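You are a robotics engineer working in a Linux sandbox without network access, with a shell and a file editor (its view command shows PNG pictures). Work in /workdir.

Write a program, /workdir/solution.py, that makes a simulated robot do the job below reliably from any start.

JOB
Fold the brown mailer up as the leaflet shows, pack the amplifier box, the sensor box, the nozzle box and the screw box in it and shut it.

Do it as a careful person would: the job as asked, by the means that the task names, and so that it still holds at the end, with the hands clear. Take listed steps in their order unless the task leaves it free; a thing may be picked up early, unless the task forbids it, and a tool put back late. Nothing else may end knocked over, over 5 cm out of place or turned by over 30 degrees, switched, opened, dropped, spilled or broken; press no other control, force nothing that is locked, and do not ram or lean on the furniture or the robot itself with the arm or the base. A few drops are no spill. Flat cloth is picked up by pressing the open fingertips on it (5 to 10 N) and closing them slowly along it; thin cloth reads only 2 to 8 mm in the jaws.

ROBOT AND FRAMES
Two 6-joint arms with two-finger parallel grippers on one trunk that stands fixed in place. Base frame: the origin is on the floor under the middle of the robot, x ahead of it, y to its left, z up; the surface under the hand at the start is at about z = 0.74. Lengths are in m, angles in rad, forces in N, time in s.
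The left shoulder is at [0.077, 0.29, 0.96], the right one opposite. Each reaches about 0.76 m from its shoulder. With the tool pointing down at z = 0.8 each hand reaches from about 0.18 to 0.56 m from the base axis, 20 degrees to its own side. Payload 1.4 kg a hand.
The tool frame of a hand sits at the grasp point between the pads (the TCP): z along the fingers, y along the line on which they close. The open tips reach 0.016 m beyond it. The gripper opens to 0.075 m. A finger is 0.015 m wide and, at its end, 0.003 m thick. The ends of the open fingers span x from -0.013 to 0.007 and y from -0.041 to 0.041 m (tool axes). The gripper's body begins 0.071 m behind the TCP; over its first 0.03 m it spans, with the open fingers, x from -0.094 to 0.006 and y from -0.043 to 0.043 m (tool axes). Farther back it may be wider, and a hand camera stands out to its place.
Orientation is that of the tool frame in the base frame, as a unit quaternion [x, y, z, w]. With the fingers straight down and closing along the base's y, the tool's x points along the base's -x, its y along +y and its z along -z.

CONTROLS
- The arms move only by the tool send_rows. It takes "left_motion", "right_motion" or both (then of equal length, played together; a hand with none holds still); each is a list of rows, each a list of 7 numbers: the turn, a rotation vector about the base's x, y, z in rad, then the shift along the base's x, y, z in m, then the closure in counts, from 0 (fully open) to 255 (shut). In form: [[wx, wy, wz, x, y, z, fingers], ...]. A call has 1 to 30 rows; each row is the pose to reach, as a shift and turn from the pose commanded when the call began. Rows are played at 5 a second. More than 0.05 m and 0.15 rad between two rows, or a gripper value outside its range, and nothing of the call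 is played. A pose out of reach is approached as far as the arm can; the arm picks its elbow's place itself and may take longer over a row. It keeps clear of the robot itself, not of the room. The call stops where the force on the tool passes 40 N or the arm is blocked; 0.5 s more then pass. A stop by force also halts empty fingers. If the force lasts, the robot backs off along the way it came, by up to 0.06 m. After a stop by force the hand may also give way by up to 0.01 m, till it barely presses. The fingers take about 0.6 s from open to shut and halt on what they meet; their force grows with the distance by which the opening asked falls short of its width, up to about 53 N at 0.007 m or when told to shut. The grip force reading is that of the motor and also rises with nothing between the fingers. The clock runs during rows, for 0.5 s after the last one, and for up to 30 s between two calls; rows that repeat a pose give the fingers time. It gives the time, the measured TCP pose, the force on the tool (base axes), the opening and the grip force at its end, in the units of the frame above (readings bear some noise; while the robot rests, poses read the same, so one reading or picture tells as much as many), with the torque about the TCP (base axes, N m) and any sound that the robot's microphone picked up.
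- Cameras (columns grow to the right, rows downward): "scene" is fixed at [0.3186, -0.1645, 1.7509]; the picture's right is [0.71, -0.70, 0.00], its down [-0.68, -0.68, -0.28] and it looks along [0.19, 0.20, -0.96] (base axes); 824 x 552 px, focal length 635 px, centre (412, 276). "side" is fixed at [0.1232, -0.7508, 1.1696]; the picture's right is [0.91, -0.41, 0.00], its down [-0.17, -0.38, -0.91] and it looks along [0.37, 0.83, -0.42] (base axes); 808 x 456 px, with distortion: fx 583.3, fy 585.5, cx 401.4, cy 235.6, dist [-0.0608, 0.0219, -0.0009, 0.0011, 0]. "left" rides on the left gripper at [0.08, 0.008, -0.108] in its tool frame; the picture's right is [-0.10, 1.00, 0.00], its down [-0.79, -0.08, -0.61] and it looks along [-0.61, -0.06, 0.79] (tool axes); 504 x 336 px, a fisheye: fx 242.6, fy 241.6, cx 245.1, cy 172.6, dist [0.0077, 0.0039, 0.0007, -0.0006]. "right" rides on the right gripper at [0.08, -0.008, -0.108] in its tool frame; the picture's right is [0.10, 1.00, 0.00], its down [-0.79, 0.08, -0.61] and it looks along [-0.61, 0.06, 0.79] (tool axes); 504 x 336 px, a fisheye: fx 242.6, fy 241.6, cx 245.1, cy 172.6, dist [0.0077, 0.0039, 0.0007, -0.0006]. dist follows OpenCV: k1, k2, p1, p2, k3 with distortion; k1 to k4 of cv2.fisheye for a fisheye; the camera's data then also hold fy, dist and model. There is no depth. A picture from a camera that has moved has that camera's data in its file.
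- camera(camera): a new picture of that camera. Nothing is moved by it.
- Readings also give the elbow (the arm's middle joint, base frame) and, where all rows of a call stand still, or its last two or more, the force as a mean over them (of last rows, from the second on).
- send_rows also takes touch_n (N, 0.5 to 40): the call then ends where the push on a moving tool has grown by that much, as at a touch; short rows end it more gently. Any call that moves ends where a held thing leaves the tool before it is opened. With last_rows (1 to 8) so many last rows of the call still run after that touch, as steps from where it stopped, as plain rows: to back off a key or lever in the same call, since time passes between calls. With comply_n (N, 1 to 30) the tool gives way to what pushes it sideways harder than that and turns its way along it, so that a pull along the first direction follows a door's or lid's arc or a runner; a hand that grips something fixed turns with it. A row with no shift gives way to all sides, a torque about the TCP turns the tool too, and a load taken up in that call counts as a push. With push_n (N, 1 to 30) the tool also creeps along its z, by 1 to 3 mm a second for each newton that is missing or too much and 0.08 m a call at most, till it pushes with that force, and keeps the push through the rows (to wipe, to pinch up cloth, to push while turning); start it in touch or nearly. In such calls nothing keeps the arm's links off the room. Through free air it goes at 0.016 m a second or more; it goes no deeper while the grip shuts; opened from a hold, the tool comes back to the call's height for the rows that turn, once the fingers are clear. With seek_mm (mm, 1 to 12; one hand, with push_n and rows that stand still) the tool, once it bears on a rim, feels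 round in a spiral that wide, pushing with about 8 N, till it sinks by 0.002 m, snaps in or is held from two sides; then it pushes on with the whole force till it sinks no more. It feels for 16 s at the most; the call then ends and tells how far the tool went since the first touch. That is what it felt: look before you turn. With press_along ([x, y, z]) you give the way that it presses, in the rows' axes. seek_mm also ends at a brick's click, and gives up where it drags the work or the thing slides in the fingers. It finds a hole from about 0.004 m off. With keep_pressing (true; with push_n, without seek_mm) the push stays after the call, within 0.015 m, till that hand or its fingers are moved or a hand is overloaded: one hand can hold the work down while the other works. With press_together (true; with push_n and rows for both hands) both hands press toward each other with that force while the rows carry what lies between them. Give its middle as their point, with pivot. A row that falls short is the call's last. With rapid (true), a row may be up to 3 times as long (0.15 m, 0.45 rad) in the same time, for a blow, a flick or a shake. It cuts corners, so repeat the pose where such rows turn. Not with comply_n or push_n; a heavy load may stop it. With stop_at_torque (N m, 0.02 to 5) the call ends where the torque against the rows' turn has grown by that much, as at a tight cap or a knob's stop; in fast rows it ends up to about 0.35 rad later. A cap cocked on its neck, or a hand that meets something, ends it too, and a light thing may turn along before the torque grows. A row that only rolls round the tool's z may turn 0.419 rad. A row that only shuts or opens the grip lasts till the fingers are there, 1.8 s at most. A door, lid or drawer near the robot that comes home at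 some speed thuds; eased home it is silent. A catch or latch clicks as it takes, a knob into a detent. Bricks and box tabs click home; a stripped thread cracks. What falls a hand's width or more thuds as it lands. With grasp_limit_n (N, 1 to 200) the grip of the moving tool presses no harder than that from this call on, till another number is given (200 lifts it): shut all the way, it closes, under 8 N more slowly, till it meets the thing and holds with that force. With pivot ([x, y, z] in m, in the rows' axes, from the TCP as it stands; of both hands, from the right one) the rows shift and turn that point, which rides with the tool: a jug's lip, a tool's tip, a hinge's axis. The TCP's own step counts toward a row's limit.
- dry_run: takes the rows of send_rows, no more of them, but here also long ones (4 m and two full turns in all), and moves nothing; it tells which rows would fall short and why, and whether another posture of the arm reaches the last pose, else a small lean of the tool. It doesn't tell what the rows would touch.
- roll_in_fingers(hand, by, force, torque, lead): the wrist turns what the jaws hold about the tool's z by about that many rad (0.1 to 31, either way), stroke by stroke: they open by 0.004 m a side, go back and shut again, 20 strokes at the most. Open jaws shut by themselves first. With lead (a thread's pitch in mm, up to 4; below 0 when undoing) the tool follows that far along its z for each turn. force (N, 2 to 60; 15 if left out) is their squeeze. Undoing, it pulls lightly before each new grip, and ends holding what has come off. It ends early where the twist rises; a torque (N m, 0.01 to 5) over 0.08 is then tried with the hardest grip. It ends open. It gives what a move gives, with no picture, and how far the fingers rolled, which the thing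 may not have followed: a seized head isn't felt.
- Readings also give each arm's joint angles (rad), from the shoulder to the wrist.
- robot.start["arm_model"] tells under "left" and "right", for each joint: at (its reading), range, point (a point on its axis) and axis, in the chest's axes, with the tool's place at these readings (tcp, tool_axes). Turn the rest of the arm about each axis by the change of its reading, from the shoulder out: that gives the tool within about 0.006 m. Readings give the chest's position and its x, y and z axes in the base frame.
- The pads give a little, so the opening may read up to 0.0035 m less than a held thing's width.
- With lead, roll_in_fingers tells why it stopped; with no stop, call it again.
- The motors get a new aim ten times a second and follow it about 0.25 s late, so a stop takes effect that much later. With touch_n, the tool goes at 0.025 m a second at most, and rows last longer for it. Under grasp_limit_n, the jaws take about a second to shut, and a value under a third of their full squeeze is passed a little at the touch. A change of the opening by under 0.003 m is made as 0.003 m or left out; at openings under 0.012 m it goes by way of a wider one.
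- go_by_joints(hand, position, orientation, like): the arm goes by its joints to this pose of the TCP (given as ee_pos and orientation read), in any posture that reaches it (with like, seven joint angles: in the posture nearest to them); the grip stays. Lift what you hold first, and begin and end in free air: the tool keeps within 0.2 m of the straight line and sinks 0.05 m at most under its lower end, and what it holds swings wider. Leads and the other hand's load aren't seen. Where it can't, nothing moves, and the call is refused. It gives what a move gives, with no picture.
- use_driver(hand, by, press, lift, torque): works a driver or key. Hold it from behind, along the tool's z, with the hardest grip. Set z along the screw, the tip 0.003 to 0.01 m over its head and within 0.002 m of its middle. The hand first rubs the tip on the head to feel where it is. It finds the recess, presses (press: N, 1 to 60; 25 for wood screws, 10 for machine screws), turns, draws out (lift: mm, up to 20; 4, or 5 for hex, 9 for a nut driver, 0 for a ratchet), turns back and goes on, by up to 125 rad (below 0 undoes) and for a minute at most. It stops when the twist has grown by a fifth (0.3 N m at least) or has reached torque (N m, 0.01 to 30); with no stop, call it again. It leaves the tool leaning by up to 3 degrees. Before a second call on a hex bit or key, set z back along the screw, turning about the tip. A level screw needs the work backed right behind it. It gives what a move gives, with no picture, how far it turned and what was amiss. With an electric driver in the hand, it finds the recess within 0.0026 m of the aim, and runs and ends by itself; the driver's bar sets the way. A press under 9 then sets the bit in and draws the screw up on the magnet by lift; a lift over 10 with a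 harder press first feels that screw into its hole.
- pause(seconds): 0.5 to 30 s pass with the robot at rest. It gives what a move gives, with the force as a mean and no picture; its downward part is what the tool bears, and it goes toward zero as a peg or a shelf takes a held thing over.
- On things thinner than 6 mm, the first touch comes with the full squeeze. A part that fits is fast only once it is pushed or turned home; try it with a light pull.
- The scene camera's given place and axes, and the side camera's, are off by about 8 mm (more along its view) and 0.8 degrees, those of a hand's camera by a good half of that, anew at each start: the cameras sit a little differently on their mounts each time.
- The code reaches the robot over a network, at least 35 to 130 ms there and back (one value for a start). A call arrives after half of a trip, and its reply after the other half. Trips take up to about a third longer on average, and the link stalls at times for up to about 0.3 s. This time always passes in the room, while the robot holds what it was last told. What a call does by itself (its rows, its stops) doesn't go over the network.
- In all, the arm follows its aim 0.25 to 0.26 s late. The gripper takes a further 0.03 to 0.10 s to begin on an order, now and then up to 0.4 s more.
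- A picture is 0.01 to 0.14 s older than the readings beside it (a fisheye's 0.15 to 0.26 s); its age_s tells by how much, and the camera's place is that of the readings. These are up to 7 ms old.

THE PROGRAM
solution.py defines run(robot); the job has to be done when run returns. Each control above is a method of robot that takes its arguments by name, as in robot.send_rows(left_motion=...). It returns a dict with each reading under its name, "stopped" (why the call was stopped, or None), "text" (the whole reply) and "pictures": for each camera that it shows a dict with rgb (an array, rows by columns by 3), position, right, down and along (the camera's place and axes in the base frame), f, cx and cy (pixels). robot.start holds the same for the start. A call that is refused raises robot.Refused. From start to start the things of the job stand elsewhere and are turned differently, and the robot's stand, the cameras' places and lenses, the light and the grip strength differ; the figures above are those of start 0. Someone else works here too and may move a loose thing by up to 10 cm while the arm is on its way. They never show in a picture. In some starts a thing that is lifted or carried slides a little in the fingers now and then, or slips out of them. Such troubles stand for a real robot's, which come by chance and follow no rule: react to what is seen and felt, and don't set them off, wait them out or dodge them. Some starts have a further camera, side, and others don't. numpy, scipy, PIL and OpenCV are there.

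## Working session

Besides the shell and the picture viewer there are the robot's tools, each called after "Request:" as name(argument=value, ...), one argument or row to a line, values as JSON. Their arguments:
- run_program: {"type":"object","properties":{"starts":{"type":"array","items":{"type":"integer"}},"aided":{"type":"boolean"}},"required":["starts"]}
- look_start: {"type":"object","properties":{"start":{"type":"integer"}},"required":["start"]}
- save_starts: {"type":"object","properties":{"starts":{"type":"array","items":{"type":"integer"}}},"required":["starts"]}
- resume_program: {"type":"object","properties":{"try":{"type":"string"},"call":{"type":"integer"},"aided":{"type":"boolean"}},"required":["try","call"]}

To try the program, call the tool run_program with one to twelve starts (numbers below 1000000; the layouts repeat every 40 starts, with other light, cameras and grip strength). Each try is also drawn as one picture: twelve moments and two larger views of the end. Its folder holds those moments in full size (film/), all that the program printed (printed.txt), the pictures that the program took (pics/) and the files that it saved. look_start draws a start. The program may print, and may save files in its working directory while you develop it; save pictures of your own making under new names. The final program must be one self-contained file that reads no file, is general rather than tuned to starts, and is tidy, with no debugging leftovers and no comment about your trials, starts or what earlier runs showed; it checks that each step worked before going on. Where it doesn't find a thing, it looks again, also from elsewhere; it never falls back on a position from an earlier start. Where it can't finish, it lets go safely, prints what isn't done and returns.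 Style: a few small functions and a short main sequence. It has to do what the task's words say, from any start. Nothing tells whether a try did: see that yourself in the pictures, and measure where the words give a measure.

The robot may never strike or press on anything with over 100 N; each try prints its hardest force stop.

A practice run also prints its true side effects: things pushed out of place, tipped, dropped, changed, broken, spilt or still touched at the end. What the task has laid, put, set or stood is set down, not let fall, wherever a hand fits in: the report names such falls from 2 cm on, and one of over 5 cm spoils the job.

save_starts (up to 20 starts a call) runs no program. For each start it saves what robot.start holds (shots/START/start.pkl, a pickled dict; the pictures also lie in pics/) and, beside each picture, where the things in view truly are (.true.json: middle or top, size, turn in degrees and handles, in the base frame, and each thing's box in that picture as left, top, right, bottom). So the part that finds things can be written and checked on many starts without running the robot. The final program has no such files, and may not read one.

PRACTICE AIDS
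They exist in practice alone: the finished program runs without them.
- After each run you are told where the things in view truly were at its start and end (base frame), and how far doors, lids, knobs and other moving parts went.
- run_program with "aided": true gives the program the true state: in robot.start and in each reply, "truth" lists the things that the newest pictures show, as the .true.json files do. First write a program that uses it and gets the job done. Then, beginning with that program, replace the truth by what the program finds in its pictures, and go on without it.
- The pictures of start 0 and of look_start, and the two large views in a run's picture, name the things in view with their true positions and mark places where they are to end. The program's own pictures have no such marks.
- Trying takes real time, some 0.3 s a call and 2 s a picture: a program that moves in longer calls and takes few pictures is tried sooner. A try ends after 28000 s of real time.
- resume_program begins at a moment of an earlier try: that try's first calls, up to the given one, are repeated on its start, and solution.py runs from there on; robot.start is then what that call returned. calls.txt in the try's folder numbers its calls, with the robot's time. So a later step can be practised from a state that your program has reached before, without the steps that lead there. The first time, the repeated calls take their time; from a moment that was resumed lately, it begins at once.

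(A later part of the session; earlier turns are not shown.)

```bash
cd /workdir && sed -n 1601,1930p solution.py
```

```text
# ---------------------------------------------------------------- wings, flap and lid

def across_front(mailer, side, inward, forward, yaw=90):
    """The attitude of a hand that comes from one side, with its closing line across the front wall."""
    return mailer.place[:3, :3] @ turn([0, -np.radians(forward), 0]) @ attitude(-yaw * side, inward, -90 * side)


def near_finger(shape, panel, spot, R, side, opening, force):
    """A waypoint on which the near finger pushes a panel on, and into the jaws once it is past upright."""
    push = force * shape.bent({panel: min(shape.angles[panel], 95)}).normal(panel)
    return pose(R, shape.point(panel, *spot) + R[:, 1] * side * opening * MM / 2), opening * MM, push


def front_grip(mailer, side, lean, v, z):
    return pose(across_front(mailer, side, lean, 0), apply(mailer.place, MM * np.array([-54, v * side, z])))


def way_off(T, opening):
    return [SLACK, opening, above(back_off(T, 40), 15), above(back_off(T, 150), 40)]


def hold_front(hands, mailer, arm):
    T = front_grip(mailer, arm.side, 57, 48, 47)
    hands.travel({arm: [(above(back_off(T, 130), 60), 0.03), above(back_off(T, 20), 40)]})
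    arm.way_out = way_off(T, 0.025)
    hands.move({arm: [T, SHUT, T, T, 12 * DOWN]}, speed=0.08)
    check_pinch(arm)


def hold_corner(hands, mailer, arm):
    """Take the front wall anew, so near its end that the tuck flap can pass the hand."""
    T = front_grip(mailer, arm.side, 63, 65, 55)
    arm.way_out = way_off(T, 0.014)
    hands.move({arm: [SLACK, 0.018, above(T, 2), (T, 3 * DOWN), T, SHUT, T, T, 10 * DOWN]}, speed=0.05)


# The lid's angle and the wing's or flap's, the opening, the hand's lean inward and forward, its yaw, and the push.
WING = [(-18, 25, 70, 58, -5, 90, 0), (-18, 55, 63, 58, -5, 90, 1), (-18, 80, 49, 58, -8, 90, 3.5),
        (-20, 105, 51, 58, -10, 90, 5), (-20, 125, 43, 58, -12, 90, 7.5), (-20, 138, 40, 58, -13, 90, 8.5),
        (-18, 155, 22, 58, -14, 90, 6), (-16, 178, 2, 58, -14, 90, 2)]
WING_BACK = [(-14, 150, 32, 58, -14, 90, 0), (-16, 110, 62, 58, -10, 90, 0), (-18, 70, 62, 58, -5, 90, 0)]
FLAP = [(-30, 35, 60, 30, 15, 90, 0), (-5, 60, 70, 30, 12, 90, 2), (6, 74, 75, 30, 4, 90, 4.5),
        (10, 88, 72, 30, -5, 90, 6)]
# The lid's angle, the flap's, and the pull on the lid.
WRENCH = [(-26, 28, 2), (-32, 55, 4), (-38, 80, 5), (-42, 104, 5)]
# The lid's angle, the opening, the hand's lean forward, and the push.
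PUSH_DOWN = [(71, 43, 22, 4), (73, 56, 2, 5), (82, 62, -12, 6), (90, 62, -14, 8), (90, 62, -14, 12)]


def lid_path(mailer, side, panel, spot, rows):
    return [near_finger(mailer.bent({"lid": lid, panel: angle}), panel, spot, across_front(mailer, side, *leans),
                        side, opening, force) for lid, angle, opening, *leans, force in rows]


def wing_grip(mailer, side, lid, angle):
    shape, wing = mailer.bent({"lid": lid, ("wing", side): angle}), ("wing", side)
    R = shape.frame(wing)[:3, :3] @ turn([0, np.pi / 2, 0]) @ attitude(-90 * side, 55, -90 * side)
    return pose(R, shape.point(wing, 156, 97 * side, 1.5))


def bend_wing(hands, mailer, arm):
    """Pinch a wing and wrench it round, so that it stays about half folded."""
    grip, seen = partial(wing_grip, mailer, arm.side), mailer.angles["wing", arm.side]
    first, last = grip(mailer.angles["lid"], min(seen, 60)), grip(-18, 60)
    hands.travel({arm: [(above(back_off(first, 130), 20), OPEN), back_off(first, 60)]})
    arc = [grip(-18, angle) for angle in (20, 45, 70, 92, 112) if angle > seen]
    hands.move({arm: [first, 0.03, SHUT, first, *arc]})
    hands.move({arm: [grip(-18, 85), last, 0.045, back_off(last, 75)]})


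def flatten_wing(hands, mailer, arm):
    """Pinch a half folded wing flat on the lid, from where it springs back to a right angle."""
    side = arm.side
    path, back = (lid_path(mailer, side, ("wing", side), (168, 118 * side), rows) for rows in (WING, WING_BACK))
    first, last = path[0][0], back[-1][0]
    hands.travel({arm: [(back_off(first, 50), 0.07)]})
    hands.move({arm: path + [SLACK] * 4}, speed=0.08)
    lag = abs((arm.true_pose() - arm.goal)[:3, 3] @ arm.goal[:3, 1])
    pinched = arm.grip > 3 and arm.width < 0.005 and lag < 0.018
    hands.move({arm: back + [back_off(last, 60), above(back_off(last, 130), 40)]})
    check(pinched, "the wing was not between the fingers")


def squared(mailer):
    """The mailer with upright walls and the lid's slope as it was seen."""
    return mailer.bent({"front": 90, "back": 90, "lid": mailer.angles["back"] + mailer.angles["lid"] - 90})


def fold_wing(hands, mailer, arm):
    mailer, holder = squared(mailer), hands.other(arm)
    hold_front(hands, mailer, holder)
    bend_wing(hands, mailer, arm)
    flatten_wing(hands, mailer, arm)
    leave(hands, holder)


def bend_flap(hands, mailer, arm):
    """Pinch the tuck flap and wrench it round, so that it stays about half folded."""
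    def grip(lid, flap, force=0):
        shape = mailer.bent({"lid": lid, "flap": flap})
        R = across_front(mailer, arm.side, np.interp(flap, [28, 104], [40, 30]), np.clip(lid + flap, 7, 62))
        return pose(R, shape.point("flap", 232, 33 * arm.side, 1.5)), -force * shape.normal("lid")

    first, last = grip(mailer.angles["lid"], mailer.angles["flap"])[0], grip(-32, 60)[0]
    hands.travel({arm: [(above(back_off(first, 90), 10), OPEN), back_off(first, 60)]})
    hands.move({arm: [first, 0.03, SHUT, *[grip(*row) for row in WRENCH]]})
    check_pinch(arm)
    hands.move({arm: [(last, SLACK), 0.05, back_off(last, 70)]})


def v_grip(mailer, side, lid, flap):
    """The pose and opening with which the fingertips hold lid and flap in a V, and the lid's frame."""
    shape, R = mailer.bent({"lid": lid, "flap": flap}), across_front(mailer, side, 30, 0.8 * (lid - 29))
    tip, across = shape.point("flap", 254, 30 * side), side * R[:, 1]
    opening = (shape.point("lid", 217, 0) - tip) @ shape.normal("lid") / (across @ shape.normal("lid"))
    return pose(R, tip + across * opening / 2 - 0.004 * R[:, 0]), opening, shape.frame("lid")


def form_v(hands, mailer, arm):
    """Pull the flap down and pinch it against the lid, in a V so narrow that it cannot slip out."""
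    path = lid_path(mailer, arm.side, "flap", (254, 30 * arm.side), FLAP)
    hands.travel({arm: [(above(path[0][0], 45), 0.06)]})
    hands.move({arm: path}, speed=0.08)
    steps = [v_grip(mailer, arm.side, *angles) for angles in ((15, 104), (19, 120), (22, 136))]
    keep_up(hands, arm, steps, (-4, 0, 0), (-11, 0, -3), (0, 0, 10))
    hands.move({arm: [along(steps[-1][2], -3, 0, 3)]})


def push_down_path(mailer, side):
    """The path on which the finger on the flap lets go and the other one pushes the lid shut."""
    path = []
    for lid, opening, forward, force in PUSH_DOWN:
        shape, R = mailer.bent({"lid": lid}), across_front(mailer, side, 25, forward)
        finger = shape.point("lid", 178, 30 * side)
        path.append((pose(R, finger - R[:, 1] * side * opening * MM / 2), opening * MM, force * shape.normal("lid")))
    return path


def shut_lid(hands, mailer, arm):
    """Swing the lid down with its flap held in, till that is behind the front wall."""
    mailer, holder = squared(mailer), hands.other(arm)
    hold_front(hands, mailer, holder)
    bend_flap(hands, mailer, arm)
    hold_corner(hands, mailer, holder)
    form_v(hands, mailer, arm)
    swing = [v_grip(mailer, arm.side, lid, 135) for lid in range(30, 71, 10)]
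    keep_up(hands, arm, swing[:4], (-3, 0, 2), (-4, 0, 0), (-2, 0, 5.5))
    leave(hands, holder)
    keep_up(hands, arm, swing[4:], (-2, 0, 4), (-4, 0, 0), (-2, 0, 5.5))
    check(arm.grip > 1, "lid and flap are not between the fingers")
    hands.move({arm: push_down_path(mailer, arm.side)}, speed=0.05)
    hands.pause(10)
    hands.move({arm: [SLACK, above(arm.goal, 10)]}, speed=0.03)
    hands.move({arm: [(above(arm.goal, 25), OPEN), above(arm.goal, 120)]})


def press_lid(hands, mailer, arm):
    T = at(mailer.place, -30, 0, 61, -90 * arm.side, 20, -90 * arm.side)
    follow(hands, {arm: press_path(T, 12 * DOWN)}, 0.05)
    hands.pause(10)
    hands.move({arm: [SLACK, above(T, 10)]}, speed=0.03)


# ---------------------------------------------------------------- the job

def pair(name, degrees):
    return {(name, side): degrees for side in (1, -1)}


def ears(side, front=90, back=90):
    return {("front ear", side): front, ("back ear", side): back}


def side_wall(side, outer=90, top=90, inner=90):
    return {("outer", side): outer, ("top", side): top, ("inner", side): inner}


FLAT = {}
BACK_UP = {"back": 95, "lid": -23} | pair("back ear", -44)
WALLS_UP = BACK_UP | {"front": 97} | pair("front ear", -44)
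EARS_IN = {"front": 90, "back": 90, "lid": -22} | ears(1) | ears(-1)
OPEN_BOX = EARS_IN | side_wall(1) | side_wall(-1)
WINGS_IN = OPEN_BOX | pair("wing", 90)


def work(hands, eye, mailer, step, arguments, shapes, upright=False, from_side=False, tolerance=28):
    """Do a step till the mailer is seen in the first of these shapes. The others are those
    that it may have if the step fails; the last is the one that it had before."""
    folded = [name for name, angle in shapes[0].items() if angle - shapes[-1].get(name, 0) > 30]
    for _ in range(4):
        if upright:
            mailer = lay_upright(hands, eye, mailer, shapes[::-1])
        check(mailer.place[0, 3] > eye.table[0][0] + 0.05, "the mailer lies too near the table's edge")
        done = attempt(hands, step, mailer, *arguments)
        mailer = eye.mailer(mailer.place, *shapes, from_side=from_side)
        if done and all(mailer.angles[name] > shapes[0][name] - tolerance for name in folded):
            return mailer
    raise Failed("it does not stay folded")


def make_room(hands, eye, mailer):
    """Set aside the boxes that lie where the mailer is folded."""
    zones, moved = busy_zones(mailer.place, *eye.places), set()
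    for _ in range(12):
        boxes = eye.boxes(SLOTS)
        check(len(boxes) == len(SLOTS), "not all boxes were found")
        names = [name for name in in_the_way(hands, zones, boxes)
                 if name not in moved or room(zones, boxes[name][:2, 3]) < 0]
        if not names:
            return eye.mailer(mailer.place, FLAT)
        name, box = names[0], boxes[names[0]]
        for_other_hand = eye.places[1][0, 3] + 0.03, -0.08 * np.sign(box[1, 3])
        if set_aside(hands, eye, name, box, parking_places(eye, zones, name, boxes) + [for_other_hand]):
            moved.add(name)
    raise Failed("the boxes are still in the way")


def lay_sideways(hands, eye, mailer):
    """Drag the blank to its first work place, turning it by 50 degrees at a time."""
    place = eye.places[0]
    for _ in range(12):
        if np.less(gap(mailer.place, place), [0.018, 0.08]).all():
            return mailer
        goal = between(mailer.place, place, min(1, np.radians(50) / (gap(mailer.place, place)[1] + 1e-9)))
        attempt(hands, stroke, mailer.place, goal, eye.table[0][0] + 0.02)
        mailer = eye.mailer(between(mailer.place, goal, 0.66), FLAT)
    raise Failed("the blank does not follow the fingers")


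def lay_upright(hands, eye, mailer, shapes):
    """Carry the mailer to its second work place, unless it lies there."""
    place = eye.places[1]
    for _ in range(4):
        if np.less(gap(mailer.place, place), [0.03, 0.2]).all():
            return mailer
        done = attempt(hands, carry, mailer, place, lid_and_front_hand(hands, mailer)[0])
        mailer = eye.mailer(place if done else mailer.place, *shapes)
    raise Failed("the mailer could not be carried")


def raise_back(hands, eye, mailer):
    return work(hands, eye, mailer, fold_back, [], [BACK_UP, {"back": 35, "lid": 10}, FLAT])


def raise_front(hands, eye, mailer):
    shapes = [WALLS_UP, BACK_UP | {"front": 40}, BACK_UP]
    mailer = work(hands, eye, mailer, start_front, [], shapes[1:], tolerance=17)
    return work(hands, eye, mailer, fold_front, [], shapes)


def turn_ears_in(hands, eye, mailer):
    before = WALLS_UP | {"front": 82, "back": 82}
    mailer = lay_upright(hands, eye, mailer, [WALLS_UP])
    for arm in hands.both:
        shapes = [before | ears(arm.side, *angles) for angles in product((90, -44), repeat=2)]
        mailer, before = work(hands, eye, mailer, fold_ears, [arm], shapes, upright=True), shapes[0]
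    return mailer


def roll_sides(hands, eye, mailer):
    before = EARS_IN
    for arm in (hands.right, hands.left):
        shapes = [before | side_wall(arm.side, *angles) for angles in ((90, 90, 90), (45, 45, 20), (12, 4, 12))]
        mailer, before = work(hands, eye, mailer, roll_side, [arm, hands.clicks], shapes, upright=True), shapes[0]
    return mailer


def pack_box(hands, eye, mailer, name):
    put = False
    for _ in range(5):
        box = eye.boxes([name], 0.7 if put else 0.6).get(name)
        check(put or box is not None, f"the {name} box was not found")
        if box is None or within(rectangle(mailer.place, -54, 54, 90), box[:2, 3]) > 0:
            return mailer
        put = stow(hands, eye, mailer, name, box)
        mailer = eye.mailer(mailer.place, OPEN_BOX, OPEN_BOX | {"lid": 5})
        if eye.packed(mailer, name):
            return mailer
    raise Failed(f"the {name} box could not be put in")


def pack(hands, eye, mailer):
    mailer = lay_upright(hands, eye, mailer, [OPEN_BOX])
    for name in SLOTS:
        mailer = pack_box(hands, eye, mailer, name)
    return mailer


def turn_wings_in(hands, eye, mailer):
    before = OPEN_BOX
    for arm in (hands.right, hands.left):
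        shapes = [before | {("wing", arm.side): angle} for angle in (90, 50, 0)]
        mailer, before = work(hands, eye, mailer, fold_wing, [arm], shapes, tolerance=16), shapes[0]
    return mailer


def shut(hands, eye, mailer):
    shapes = [WINGS_IN | {"lid": lid, "flap": flap}
              for lid, flap in ((90, 90), (77, 99), (48, 58), (15, 58), (-20, 58), (-22, 0))]
    mailer = work(hands, eye, mailer, shut_lid, [hands.left], shapes, from_side=True, tolerance=22)
    return work(hands, eye, mailer, press_lid, [hands.left], shapes, from_side=True, tolerance=5)


STEPS = {"making room": make_room, "turning the blank": lay_sideways, "the back wall": raise_back,
         "the front wall": raise_front, "the ears": turn_ears_in, "the side walls": roll_sides,
         "packing the boxes": pack, "the lid's wings": turn_wings_in, "shutting the lid": shut}


def run(robot):
    hands, undone = Hands(robot), dict(STEPS)
    try:
        view, blank = calibrate(hands)
        eye, mailer = Eye(hands, view, blank), Mailer(blank)
        for name, step in STEPS.items():
            mailer = step(hands, eye, mailer)
            del undone[name]
        print("The mailer is folded, packed and shut.")
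    except Failed as trouble:
        with suppress(Failed):
            draw_back(hands)
            park(hands)
        print(f"Gave up: {trouble}. Not done: {', '.join(undone)}.")
```

```bash
cd /workdir && ls runs/122_start114; head -5 runs/122_start114/calls.txt | cut -c1-300; for s in 114 133 75 111 119; do echo == $s; grep -n -i "click" runs/122_start$s/calls.txt | cut -c1-260; done
```

```text
calls.txt
film
film.png
pics
printed.txt
solution.py
1 3.1 s go_by_joints
2 4.9 s go_by_joints
3 4.9 s camera
4 9.3 s go_by_joints
5 10.4 s pause
== 114
== 133
== 75
== 111
== 119
```

```bash
cd /workdir && cat src/dev.py | cut -c1-200; grep -l -i click runs/*/printed.txt | tail -30; grep -n "seat_wall" -A22 src/h_sides.py | head -60
```

```text
# ---- dev only
import pickle, base64, zlib
np.set_printoptions(precision=1, suppress=True, linewidth=200)
def wrap(angle, period=2 * np.pi):
    return (angle + period / 2) % period - period / 2
class Spy:
    def __init__(s, robot, n=0):
        s.r, s.n, s.start, s.Refused, s.T, s.log, s.last = robot, n, robot.start, robot.Refused, {}, [], robot.start
        s.time = 0; s.note(robot.start); s.cams=set(robot.start.get('pictures') or ['side'])|{'scene','left','right'}
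    def note(s, r):
        for t in r.get('truth', []): s.T[t['name'].replace('brown mailer ', '')] = dict(t, n=s.n)
    def __getattr__(s, k):
        def f(**a):
            s.n += 1
            r = getattr(s.r, k)(**a); s.note(r)
            if 'left_force' in r: s.last = r
            s.time = r.get('time_s', s.time)
            if r.get('stopped'): print('  STOP', s.n, k, r['stopped'][:75])
            odd = [l for l in r['text'].split('\n') if k != 'camera' and not l.startswith(('left_', 'right_', 'chest', 'time_s', 'left joints', 'right joints', 'stops so far', 'stopped in'))]
            if odd: print('  TXT', s.n, odd)
            return r
        return f
SHORT = {'front wall':'F','back wall':'B','lid':'lid','tuck flap':'flap'}
for _s in ('left','right'):
    for _a,_b in (('front ear','fe'),('back ear','be'),('outer wall','o'),('wall top','t'),('inner wall','i'),('lid wing','w')): SHORT[_s+' '+_a]=_s[0].upper()+_b
def true_mailer(spy):
    b = spy.T['brown mailer']; return flat(*b['centre'][:2], np.radians(b['yaw'] + 90))
def report(H, label='', M=None, arms=()):
    spy = H.robot; b = spy.T.get('brown mailer')
    s = ' '.join((f"{SHORT[k]}={t['now']:.1f}" if label.startswith('press') and SHORT[k][1:] in 'oti' else f"{SHORT[k]}={t['now']:.0f}") + ('' if t['n'] == spy.n else '?') for k, t in spy.T.items() if
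    print(f'[{spy.n}] {label}:', s, '|', b and (b['centre'], b['yaw'] + 90, b['tilt']))
    for a in arms:
        print('     ', a.name, 'tip', apply(inverse(M), a.true_pose()[:3, 3]) / MM, 'goal', apply(inverse(M), a.goal[:3, 3]) / MM, 'F', a.force @ M[:3, :3], 'w %.1f' % (a.width / MM), 'g %.1f' % spy.l
def snap(H, *names):
    k = H.robot.n
    for n in names:
        p = H.picture(n); cv2.imwrite(f's{k:03d}_{n}.jpg', p['rgb'][..., ::-1], [cv2.IMWRITE_JPEG_QUALITY, 95])
LOG=[]; LOOKS_LOG=[]; say=print
def print(*a):
    LOG.append(' '.join(map(str,a)))
def flush():
    open('log.txt','w').write('\n'.join(LOG)+'\n'); pickle.dump(LOOKS_LOG,open('looks.pkl','wb'))
def save(H, name, **extra):
    if 'eye' in extra: extra['eye']={k:v for k,v in extra['eye'].__dict__.items() if k!='hands'}
    if 'm' in extra: extra['m']=(extra['m'].place,extra['m'].angles)
    d = dict(n=H.robot.n, arms=[a.__dict__ for a in H.both], extra=extra, T=H.robot.T)
    pickle.dump(d, open(f'ck_{name}.pkl', 'wb')); print('checkpoint', name, H.robot.n)
def load(robot):
    d = min((pickle.loads(zlib.decompress(base64.b64decode(c))) for c in CKPT), key=lambda d: sum(
        np.linalg.norm((a['reading']@inverse(TO_TIP))[:3,3]-robot.start[a['name']+'_ee_pos']) for a in d['arms']))
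    H = Hands.__new__(Hands); H.robot = Spy(robot, d['n']); H.clicks = 0; H.robot.T = d['T']
    H.both = tuple(Arm.__new__(Arm) for _ in range(2)); H.left, H.right = H.both
    for a, x in zip(H.both, d['arms']): a.push = SLACK; a.lapsed = False; a.lost = True; a.bearing = FINGERTIPS; a.way_out = []; a.__dict__.update(x); a.limits[ELBOW,0]=LEAST_BEND; a.base=a.base if a.
    X=d['extra']
    if 'eye' in X: e=Eye.__new__(Eye); e.__dict__.update(X['eye']); e.hands=H; X['eye']=e; X['m']=Mailer(*X['m'])
    return H, X
def trace(H, M, cuts, cams=(), minlen=4):
    """Split the next long moves at these waypoint numbers and report."""
    def move(paths, **k):
        n = max(map(len, paths.values()))
        if n < minlen: return Hands.move(H, paths, **k)
        cs = [0] + [c for c in cuts if c < n] + [n]
        for a, b in zip(cs, cs[1:]):
            r = Hands.move(H, {arm: p[a:b] or [arm.goal] for arm, p in paths.items()}, **k)
            if cams: snap(H, *cams)
            report(H, 'wp%d' % b, M, list(paths))
            if r: return r
    H.move = move
def untrace(H): H.__dict__.pop('move', None)
KEYS = {'F':'front','B':'back','lid':'lid','flap':'flap'}
for _s,_g in (('L',1),('R',-1)):
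    for _a,_b in (('fe','front ear'),('be','back ear'),('o','outer'),('t','top'),('i','inner'),('w','wing')): KEYS[_s+_a]=(_b,_g)
def truth(H, *cams):
    snap(H, *(cams or ('scene','side'))); spy=H.robot
    return Mailer(true_mailer(spy), {KEYS[SHORT[k]]: t['now'] for k, t in spy.T.items() if k in SHORT})
def dbg(H,label,cams=('side',),arms=()):
    if 'brown mailer' not in H.robot.T: return print(label,[(a.name,(a.true_pose()[:3,3]-a.goal[:3,3])/MM,round(a.width/MM,1),round(H.robot.last[a.name+'_finger_force'])) for a in H.both if a.push.any
    snap(H,*[c if c in H.robot.cams else 'scene' for c in cams]); report(H,label,true_mailer(H.robot),[a for a in H.both if np.linalg.norm(a.push)>0 or a in arms])
def res(H,a,label):
    print('   ',H.robot.n,a.name,label,'miss',(a.true_pose()[:3,3]-a.goal[:3,3])/MM,'dq',np.round(np.degrees(a.goal_joints-a.offset-a.joints),2).tolist(),'lead',np.round(np.degrees(a.lead),1).tolist()
NAMES={v:k for k,v in KEYS.items()}
def dbg_look(eye,view,card,place,shapes,share,m,arm):
    H=eye.hands; spy=H.robot
    LOOKS_LOG.append(dict(n=spy.n,place=place,shapes=shapes,joints=[a.joints for a in H.both],got=(m.place,m.angles),T=dict(spy.T),t=spy.time,cam=view.T,arm=arm and arm.name))
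    if arm or share<0.9:
        im=view.rgb[...,::-1].copy(); c,_=cv2.findContours(cover(view,m.solids()),cv2.RETR_LIST,cv2.CHAIN_APPROX_NONE); cv2.drawContours(im,c,-1,(0,255,0),1)
        cv2.imwrite(f'l{spy.n:03d}.jpg',np.hstack([im,np.dstack([np.uint8(127+127*card)]*3)]))
    out=f'[{spy.n}] SEE{"-"+arm.name if arm else ""} q{share:.2f} {m.place[:2,3]/MM} {np.degrees(yaw_of(m.place)):.1f}'
    if 'brown mailer' in spy.T:
        t=true_mailer(spy); out+=f' err {(m.place[:2,3]-t[:2,3])/MM} {np.degrees(wrap(yaw_of(m.place)-yaw_of(t))):.1f}'
    ta={KEYS[SHORT[k]]: t for k, t in spy.T.items() if k in SHORT}
    for k,a in m.angles.items():
        t=ta.get(k)
        if k!='floor' and (abs(a)>8 or (t and abs(t['now'])>8)): out+=f" {NAMES[k]}={a:.0f}"+(f"/{t['now']:.0f}"+'?'*(t['n']<spy.n-4*bool(arm)) if t else '')
    print(out+box_report(H))

def dbg_shots(H,seen,shots,blank,fit):
    spy=H.robot; t=true_mailer(spy) if 'brown mailer' in spy.T else None
    pickle.dump(dict(seen={a.name:v for a,v in seen.items()},arms=[a.__dict__ for a in H.both],blank=blank,fit=fit,true=t),open('cal.pkl','wb'))
    for a in H.both:
        e=np.array([(fit@c@inverse(a.lens))[:3,3]-a.forward(q+a.offset)[:3,3] for q,c in seen[a]])/MM
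        print('cal',a.name,len(seen[a]),'/',len(shots[a]),'rms',np.sqrt((e**2).mean(0)),'max %.1f'%np.abs(e).max(),np.degrees(a.offset))
def box_report(H):
    spy=H.robot; out=''
    if 'brown mailer' not in spy.T: return out
    M=true_mailer(spy)
    for k,t in spy.T.items():
        if k.endswith(' box'):
            p=apply(inverse(M),t['centre'])/MM
            if abs(p[0])<70 and abs(p[1])<100: out+=f" {k[:3]}({p[0]:.0f},{p[1]:.0f},{p[2]:.0f},{np.degrees(wrap(np.radians(t['yaw'])-yaw_of(M),np.pi)):.0f},t{t['tilt']})"
    return out
runs/074_start8/printed.txt
runs/075_start8/printed.txt
runs/085_start4/printed.txt
runs/085_start6/printed.txt
runs/089_start6/printed.txt
runs/091_start11/printed.txt
runs/091_start4/printed.txt
runs/098_start2/printed.txt
runs/098_start4/printed.txt
runs/101_start13/printed.txt
runs/101_start16/printed.txt
runs/101_start2/printed.txt
runs/101_start3/printed.txt
runs/102_start16/printed.txt
runs/102_start17/printed.txt
runs/102_start2/printed.txt
runs/102_start20/printed.txt
runs/102_start3/printed.txt
runs/103_start2/printed.txt
runs/104_start2/printed.txt
runs/105_start2/printed.txt
runs/106_start2/printed.txt
runs/107_start2/printed.txt
runs/108_start2/printed.txt
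runs/109_start16/printed.txt
runs/109_start24/printed.txt
runs/109_start7/printed.txt
runs/119_start138/printed.txt
runs/120_start38/printed.txt
118:def seat_wall(hands, mailer, arm):
119-    """Pinch the double wall so lightly that it can still slide, and press on it with the palm
120-    till its tabs click into the floor."""
121-    def hand(u, z, forward):
122-        return pose(astride(mailer, arm.side, 0, forward), apply(mailer.place, MM * np.array([u, 90 * arm.side, z])))
123-
124-    home, clicks = hand(42, 16, 52), hands.clicks
125-    hands.move({arm: [(hand(18, 32, 40), 0.042, SLACK), hand(42, 28, 52), hand(42, 19, 52)],
126-                hands.other(arm): [0.04]}, speed=0.05)
127-    arm.bearing = PALM
128-    hands.move({arm: [0.006, SLACK, SLACK]})
129-    dbg(hands, 'pinched', (arm.name,))
130-    for opening in (8.3, 7.5, 8.8, 6.8, 8, 9.3, 6):
131-        hands.move({arm: [(home, 4 * DOWN), 0.014, home, opening * MM, home, home, 22 * DOWN, *[home] * 6]})
132-        dbg(hands, 'pressT %.1f' % opening, (arm.name,))
133-        hands.move({arm: [0.014, home]})
134-        if hands.clicks > clicks + 1:
135-            break
136-    dbg(hands, 'pressed', (arm.name,))
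137-    hands.move({arm: [(hand(42, 20, 52), SLACK), 0.04, hand(10, 85, 40), aside(mailer, hand(0, 0, 30), arm.side)]})
138-    arm.bearing = FINGERTIPS
139-
140-
--
154:    seat_wall(hands, mailer, arm)
155-    leave(hands, holder)
156-    check(hands.clicks > clicks, "the tabs have not clicked in")
```

```bash
cd /workdir && for s in 114 133 75 111; do echo == $s; awk '{printf "%s:%s:%s ", $1,$2,substr($4,1,4)}' runs/122_start$s/calls.txt | fold -w 4000 | cut -c1-8000 | grep -o ".*" | tr ' ' '\n' | sed -n 215,290p | tr '\n' ' '; echo; done
```

```text
== 114
215:534.1:paus 216:535.9:send 217:537.6:send 218:542.3:send 219:547.7:send 220:563.3:paus 221:566.5:send 222:568.2:send 223:573.5:send 224:577.6:send 225:577.7:came 226:593.0:send 227:593.8:send 228:598.2:send 229:603.4:send 230:606.3:send 231:621.9:paus 232:623.8:send 233:625.4:send 234:630.2:send 235:635.6:send 236:651.2:paus 237:654.5:send 238:656.2:send 239:660.8:send 240:666.9:send 241:667.0:came 242:683.3:send 243:684.1:send 244:687.8:send 245:688.8:send 246:694.0:send 247:696.7:send 248:698.5:send 249:703.7:send 250:706.4:send 251:708.3:send 252:710.5:send 253:714.0:send 254:718.2:send 255:719.0:send 256:722.5:send 257:727.2:send 258:729.4:send 259:734.6:send 260:736.8:send 261:738.9:send 262:740.8:send 263:745.1:send 264:746.3:send 265:751.7:send 266:752.9:send 267:757.9:send 268:762.2:send 269:768.1:send 270:768.2:came 271:779.7:send 272:783.3:send 273:784.3:send 274:788.1:send 275:791.6:send 276:795.6:send 277:796.5:send 278:799.9:send 279:804.7:send 280:806.8:sen d 281:811.9:send 282:814.2:send 283:816.3:send 284:818.1:send 285:822.5:send 286:823.7:send 287:828.7:send 288:833.0:send 289:836.8:send 
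== 133
215:464.1:send 216:465.9:send 217:466.9:send 218:467.7:send 219:468.5:send 220:469.3:send 221:470.1:send 222:470.9:send 223:471.7:send 224:473.1:send 225:476.8:send 226:478.7:send 227:499.3:paus 228:502.6:send 229:504.4:send 230:509.4:send 231:509.5:came 232:521.9:send 233:525.3:send 234:529.6:send 235:533.8:send 236:537.7:send 237:537.7:came 238:545.5:send 239:550.0:send 240:555.1:send 241:558.1:send 242:573.6:paus 243:575.5:send 244:577.1:send 245:581.8:send 246:586.7:send 247:602.3:paus 248:605.1:send 249:606.9:send 250:611.4:send 251:615.5:send 252:615.5:came 253:630.1:send 254:633.9:send 255:639.1:send 256:641.9:send 257:657.5:paus 258:659.3:send 259:661.0:send 260:665.7:send 261:670.8:send 262:686.3:paus 263:689.2:send 264:690.9:send 265:695.4:send 266:699.4:send 267:699.5:came 268:715.2:send 269:718.8:send 270:719.8:send 271:725.2:send 272:728.0:send 273:729.8:send 274:734.9:send 275:737.5:send 276:739.5:send 277:741.8:send 278:745.3:send 279:749.4:send 280:750.2:send 281:753.7: send 282:758.6:send 283:760.7:send 284:765.8:send 285:768.1:send 286:770.1:send 287:772.1:send 288:776.6:send 289:777.6:send 
== 75
215:439.9:send 216:441.7:send 217:462.2:paus 218:465.5:send 219:467.3:send 220:472.5:send 221:472.5:came 222:486.4:send 223:489.8:send 224:494.0:send 225:497.3:send 226:501.2:send 227:501.2:came 228:508.7:send 229:513.1:send 230:518.3:send 231:521.2:send 232:536.7:paus 233:538.5:send 234:540.1:send 235:544.8:send 236:549.9:send 237:565.5:paus 238:568.5:send 239:570.1:send 240:574.8:send 241:578.8:send 242:578.8:came 243:592.2:send 244:596.6:send 245:601.7:send 246:604.5:send 247:620.1:paus 248:621.9:send 249:623.5:send 250:628.1:send 251:633.3:send 252:648.9:paus 253:652.0:send 254:653.5:send 255:658.0:send 256:661.9:send 257:662.0:came 258:676.0:send 259:679.6:send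 260:680.6:send 261:685.7:send 262:688.4:send 263:690.1:send 264:695.2:send 265:697.9:send 266:699.9:send 267:702.2:send 268:705.9:send 269:710.0:send 270:710.8:send 271:714.2:send 272:719.0:send 273:721.0:send 274:726.2:send 275:728.5:send 276:730.5:send 277:732.3:send 278:736.4:send 279:737.5:send 280:742.4:send 281:743 .5:send 282:746.7:send 283:749.9:send 284:750.8:send 285:755.6:send 286:756.8:send 287:761.6:send 288:762.7:send 289:765.7:send 
== 111
215:477.0:send 216:478.5:send 217:482.2:send 218:484.0:send 219:504.6:paus 220:507.9:send 221:509.8:send 222:515.0:send 223:515.1:came 224:527.6:send 225:531.2:send 226:535.6:send 227:538.9:send 228:542.8:send 229:542.9:came 230:550.3:send 231:554.3:send 232:559.2:send 233:562.1:send 234:577.7:paus 235:579.6:send 236:581.2:send 237:586.1:send 238:591.6:send 239:607.2:paus 240:610.5:send 241:612.2:send 242:617.4:send 243:621.5:send 244:621.7:came 245:635.7:send 246:636.5:send 247:641.0:send 248:646.1:send 249:649.0:send 250:664.6:paus 251:666.5:send 252:668.2:send 253:673.1:send 254:678.6:send 255:694.2:paus 256:697.7:send 257:699.4:send 258:704.1:send 259:710.1:send 260:710.2:came 261:725.0:send 262:725.9:send 263:729.5:send 264:730.6:send 265:735.8:send 266:738.5:send 267:740.4:send 268:745.8:send 269:748.6:send 270:750.5:send 271:752.8:send 272:756.3:send 273:760.5:send 274:761.3:send 275:764.9:send 276:769.6:send 277:771.8:send 278:777.0:send 279:779.4:send 280:782.6:send 28 1:784.8:send 282:786.6:send 283:790.7:send 284:791.9:send 285:797.0:send 286:801.3:send 287:807.1:send 288:807.2:came 289:818.9:send 
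```

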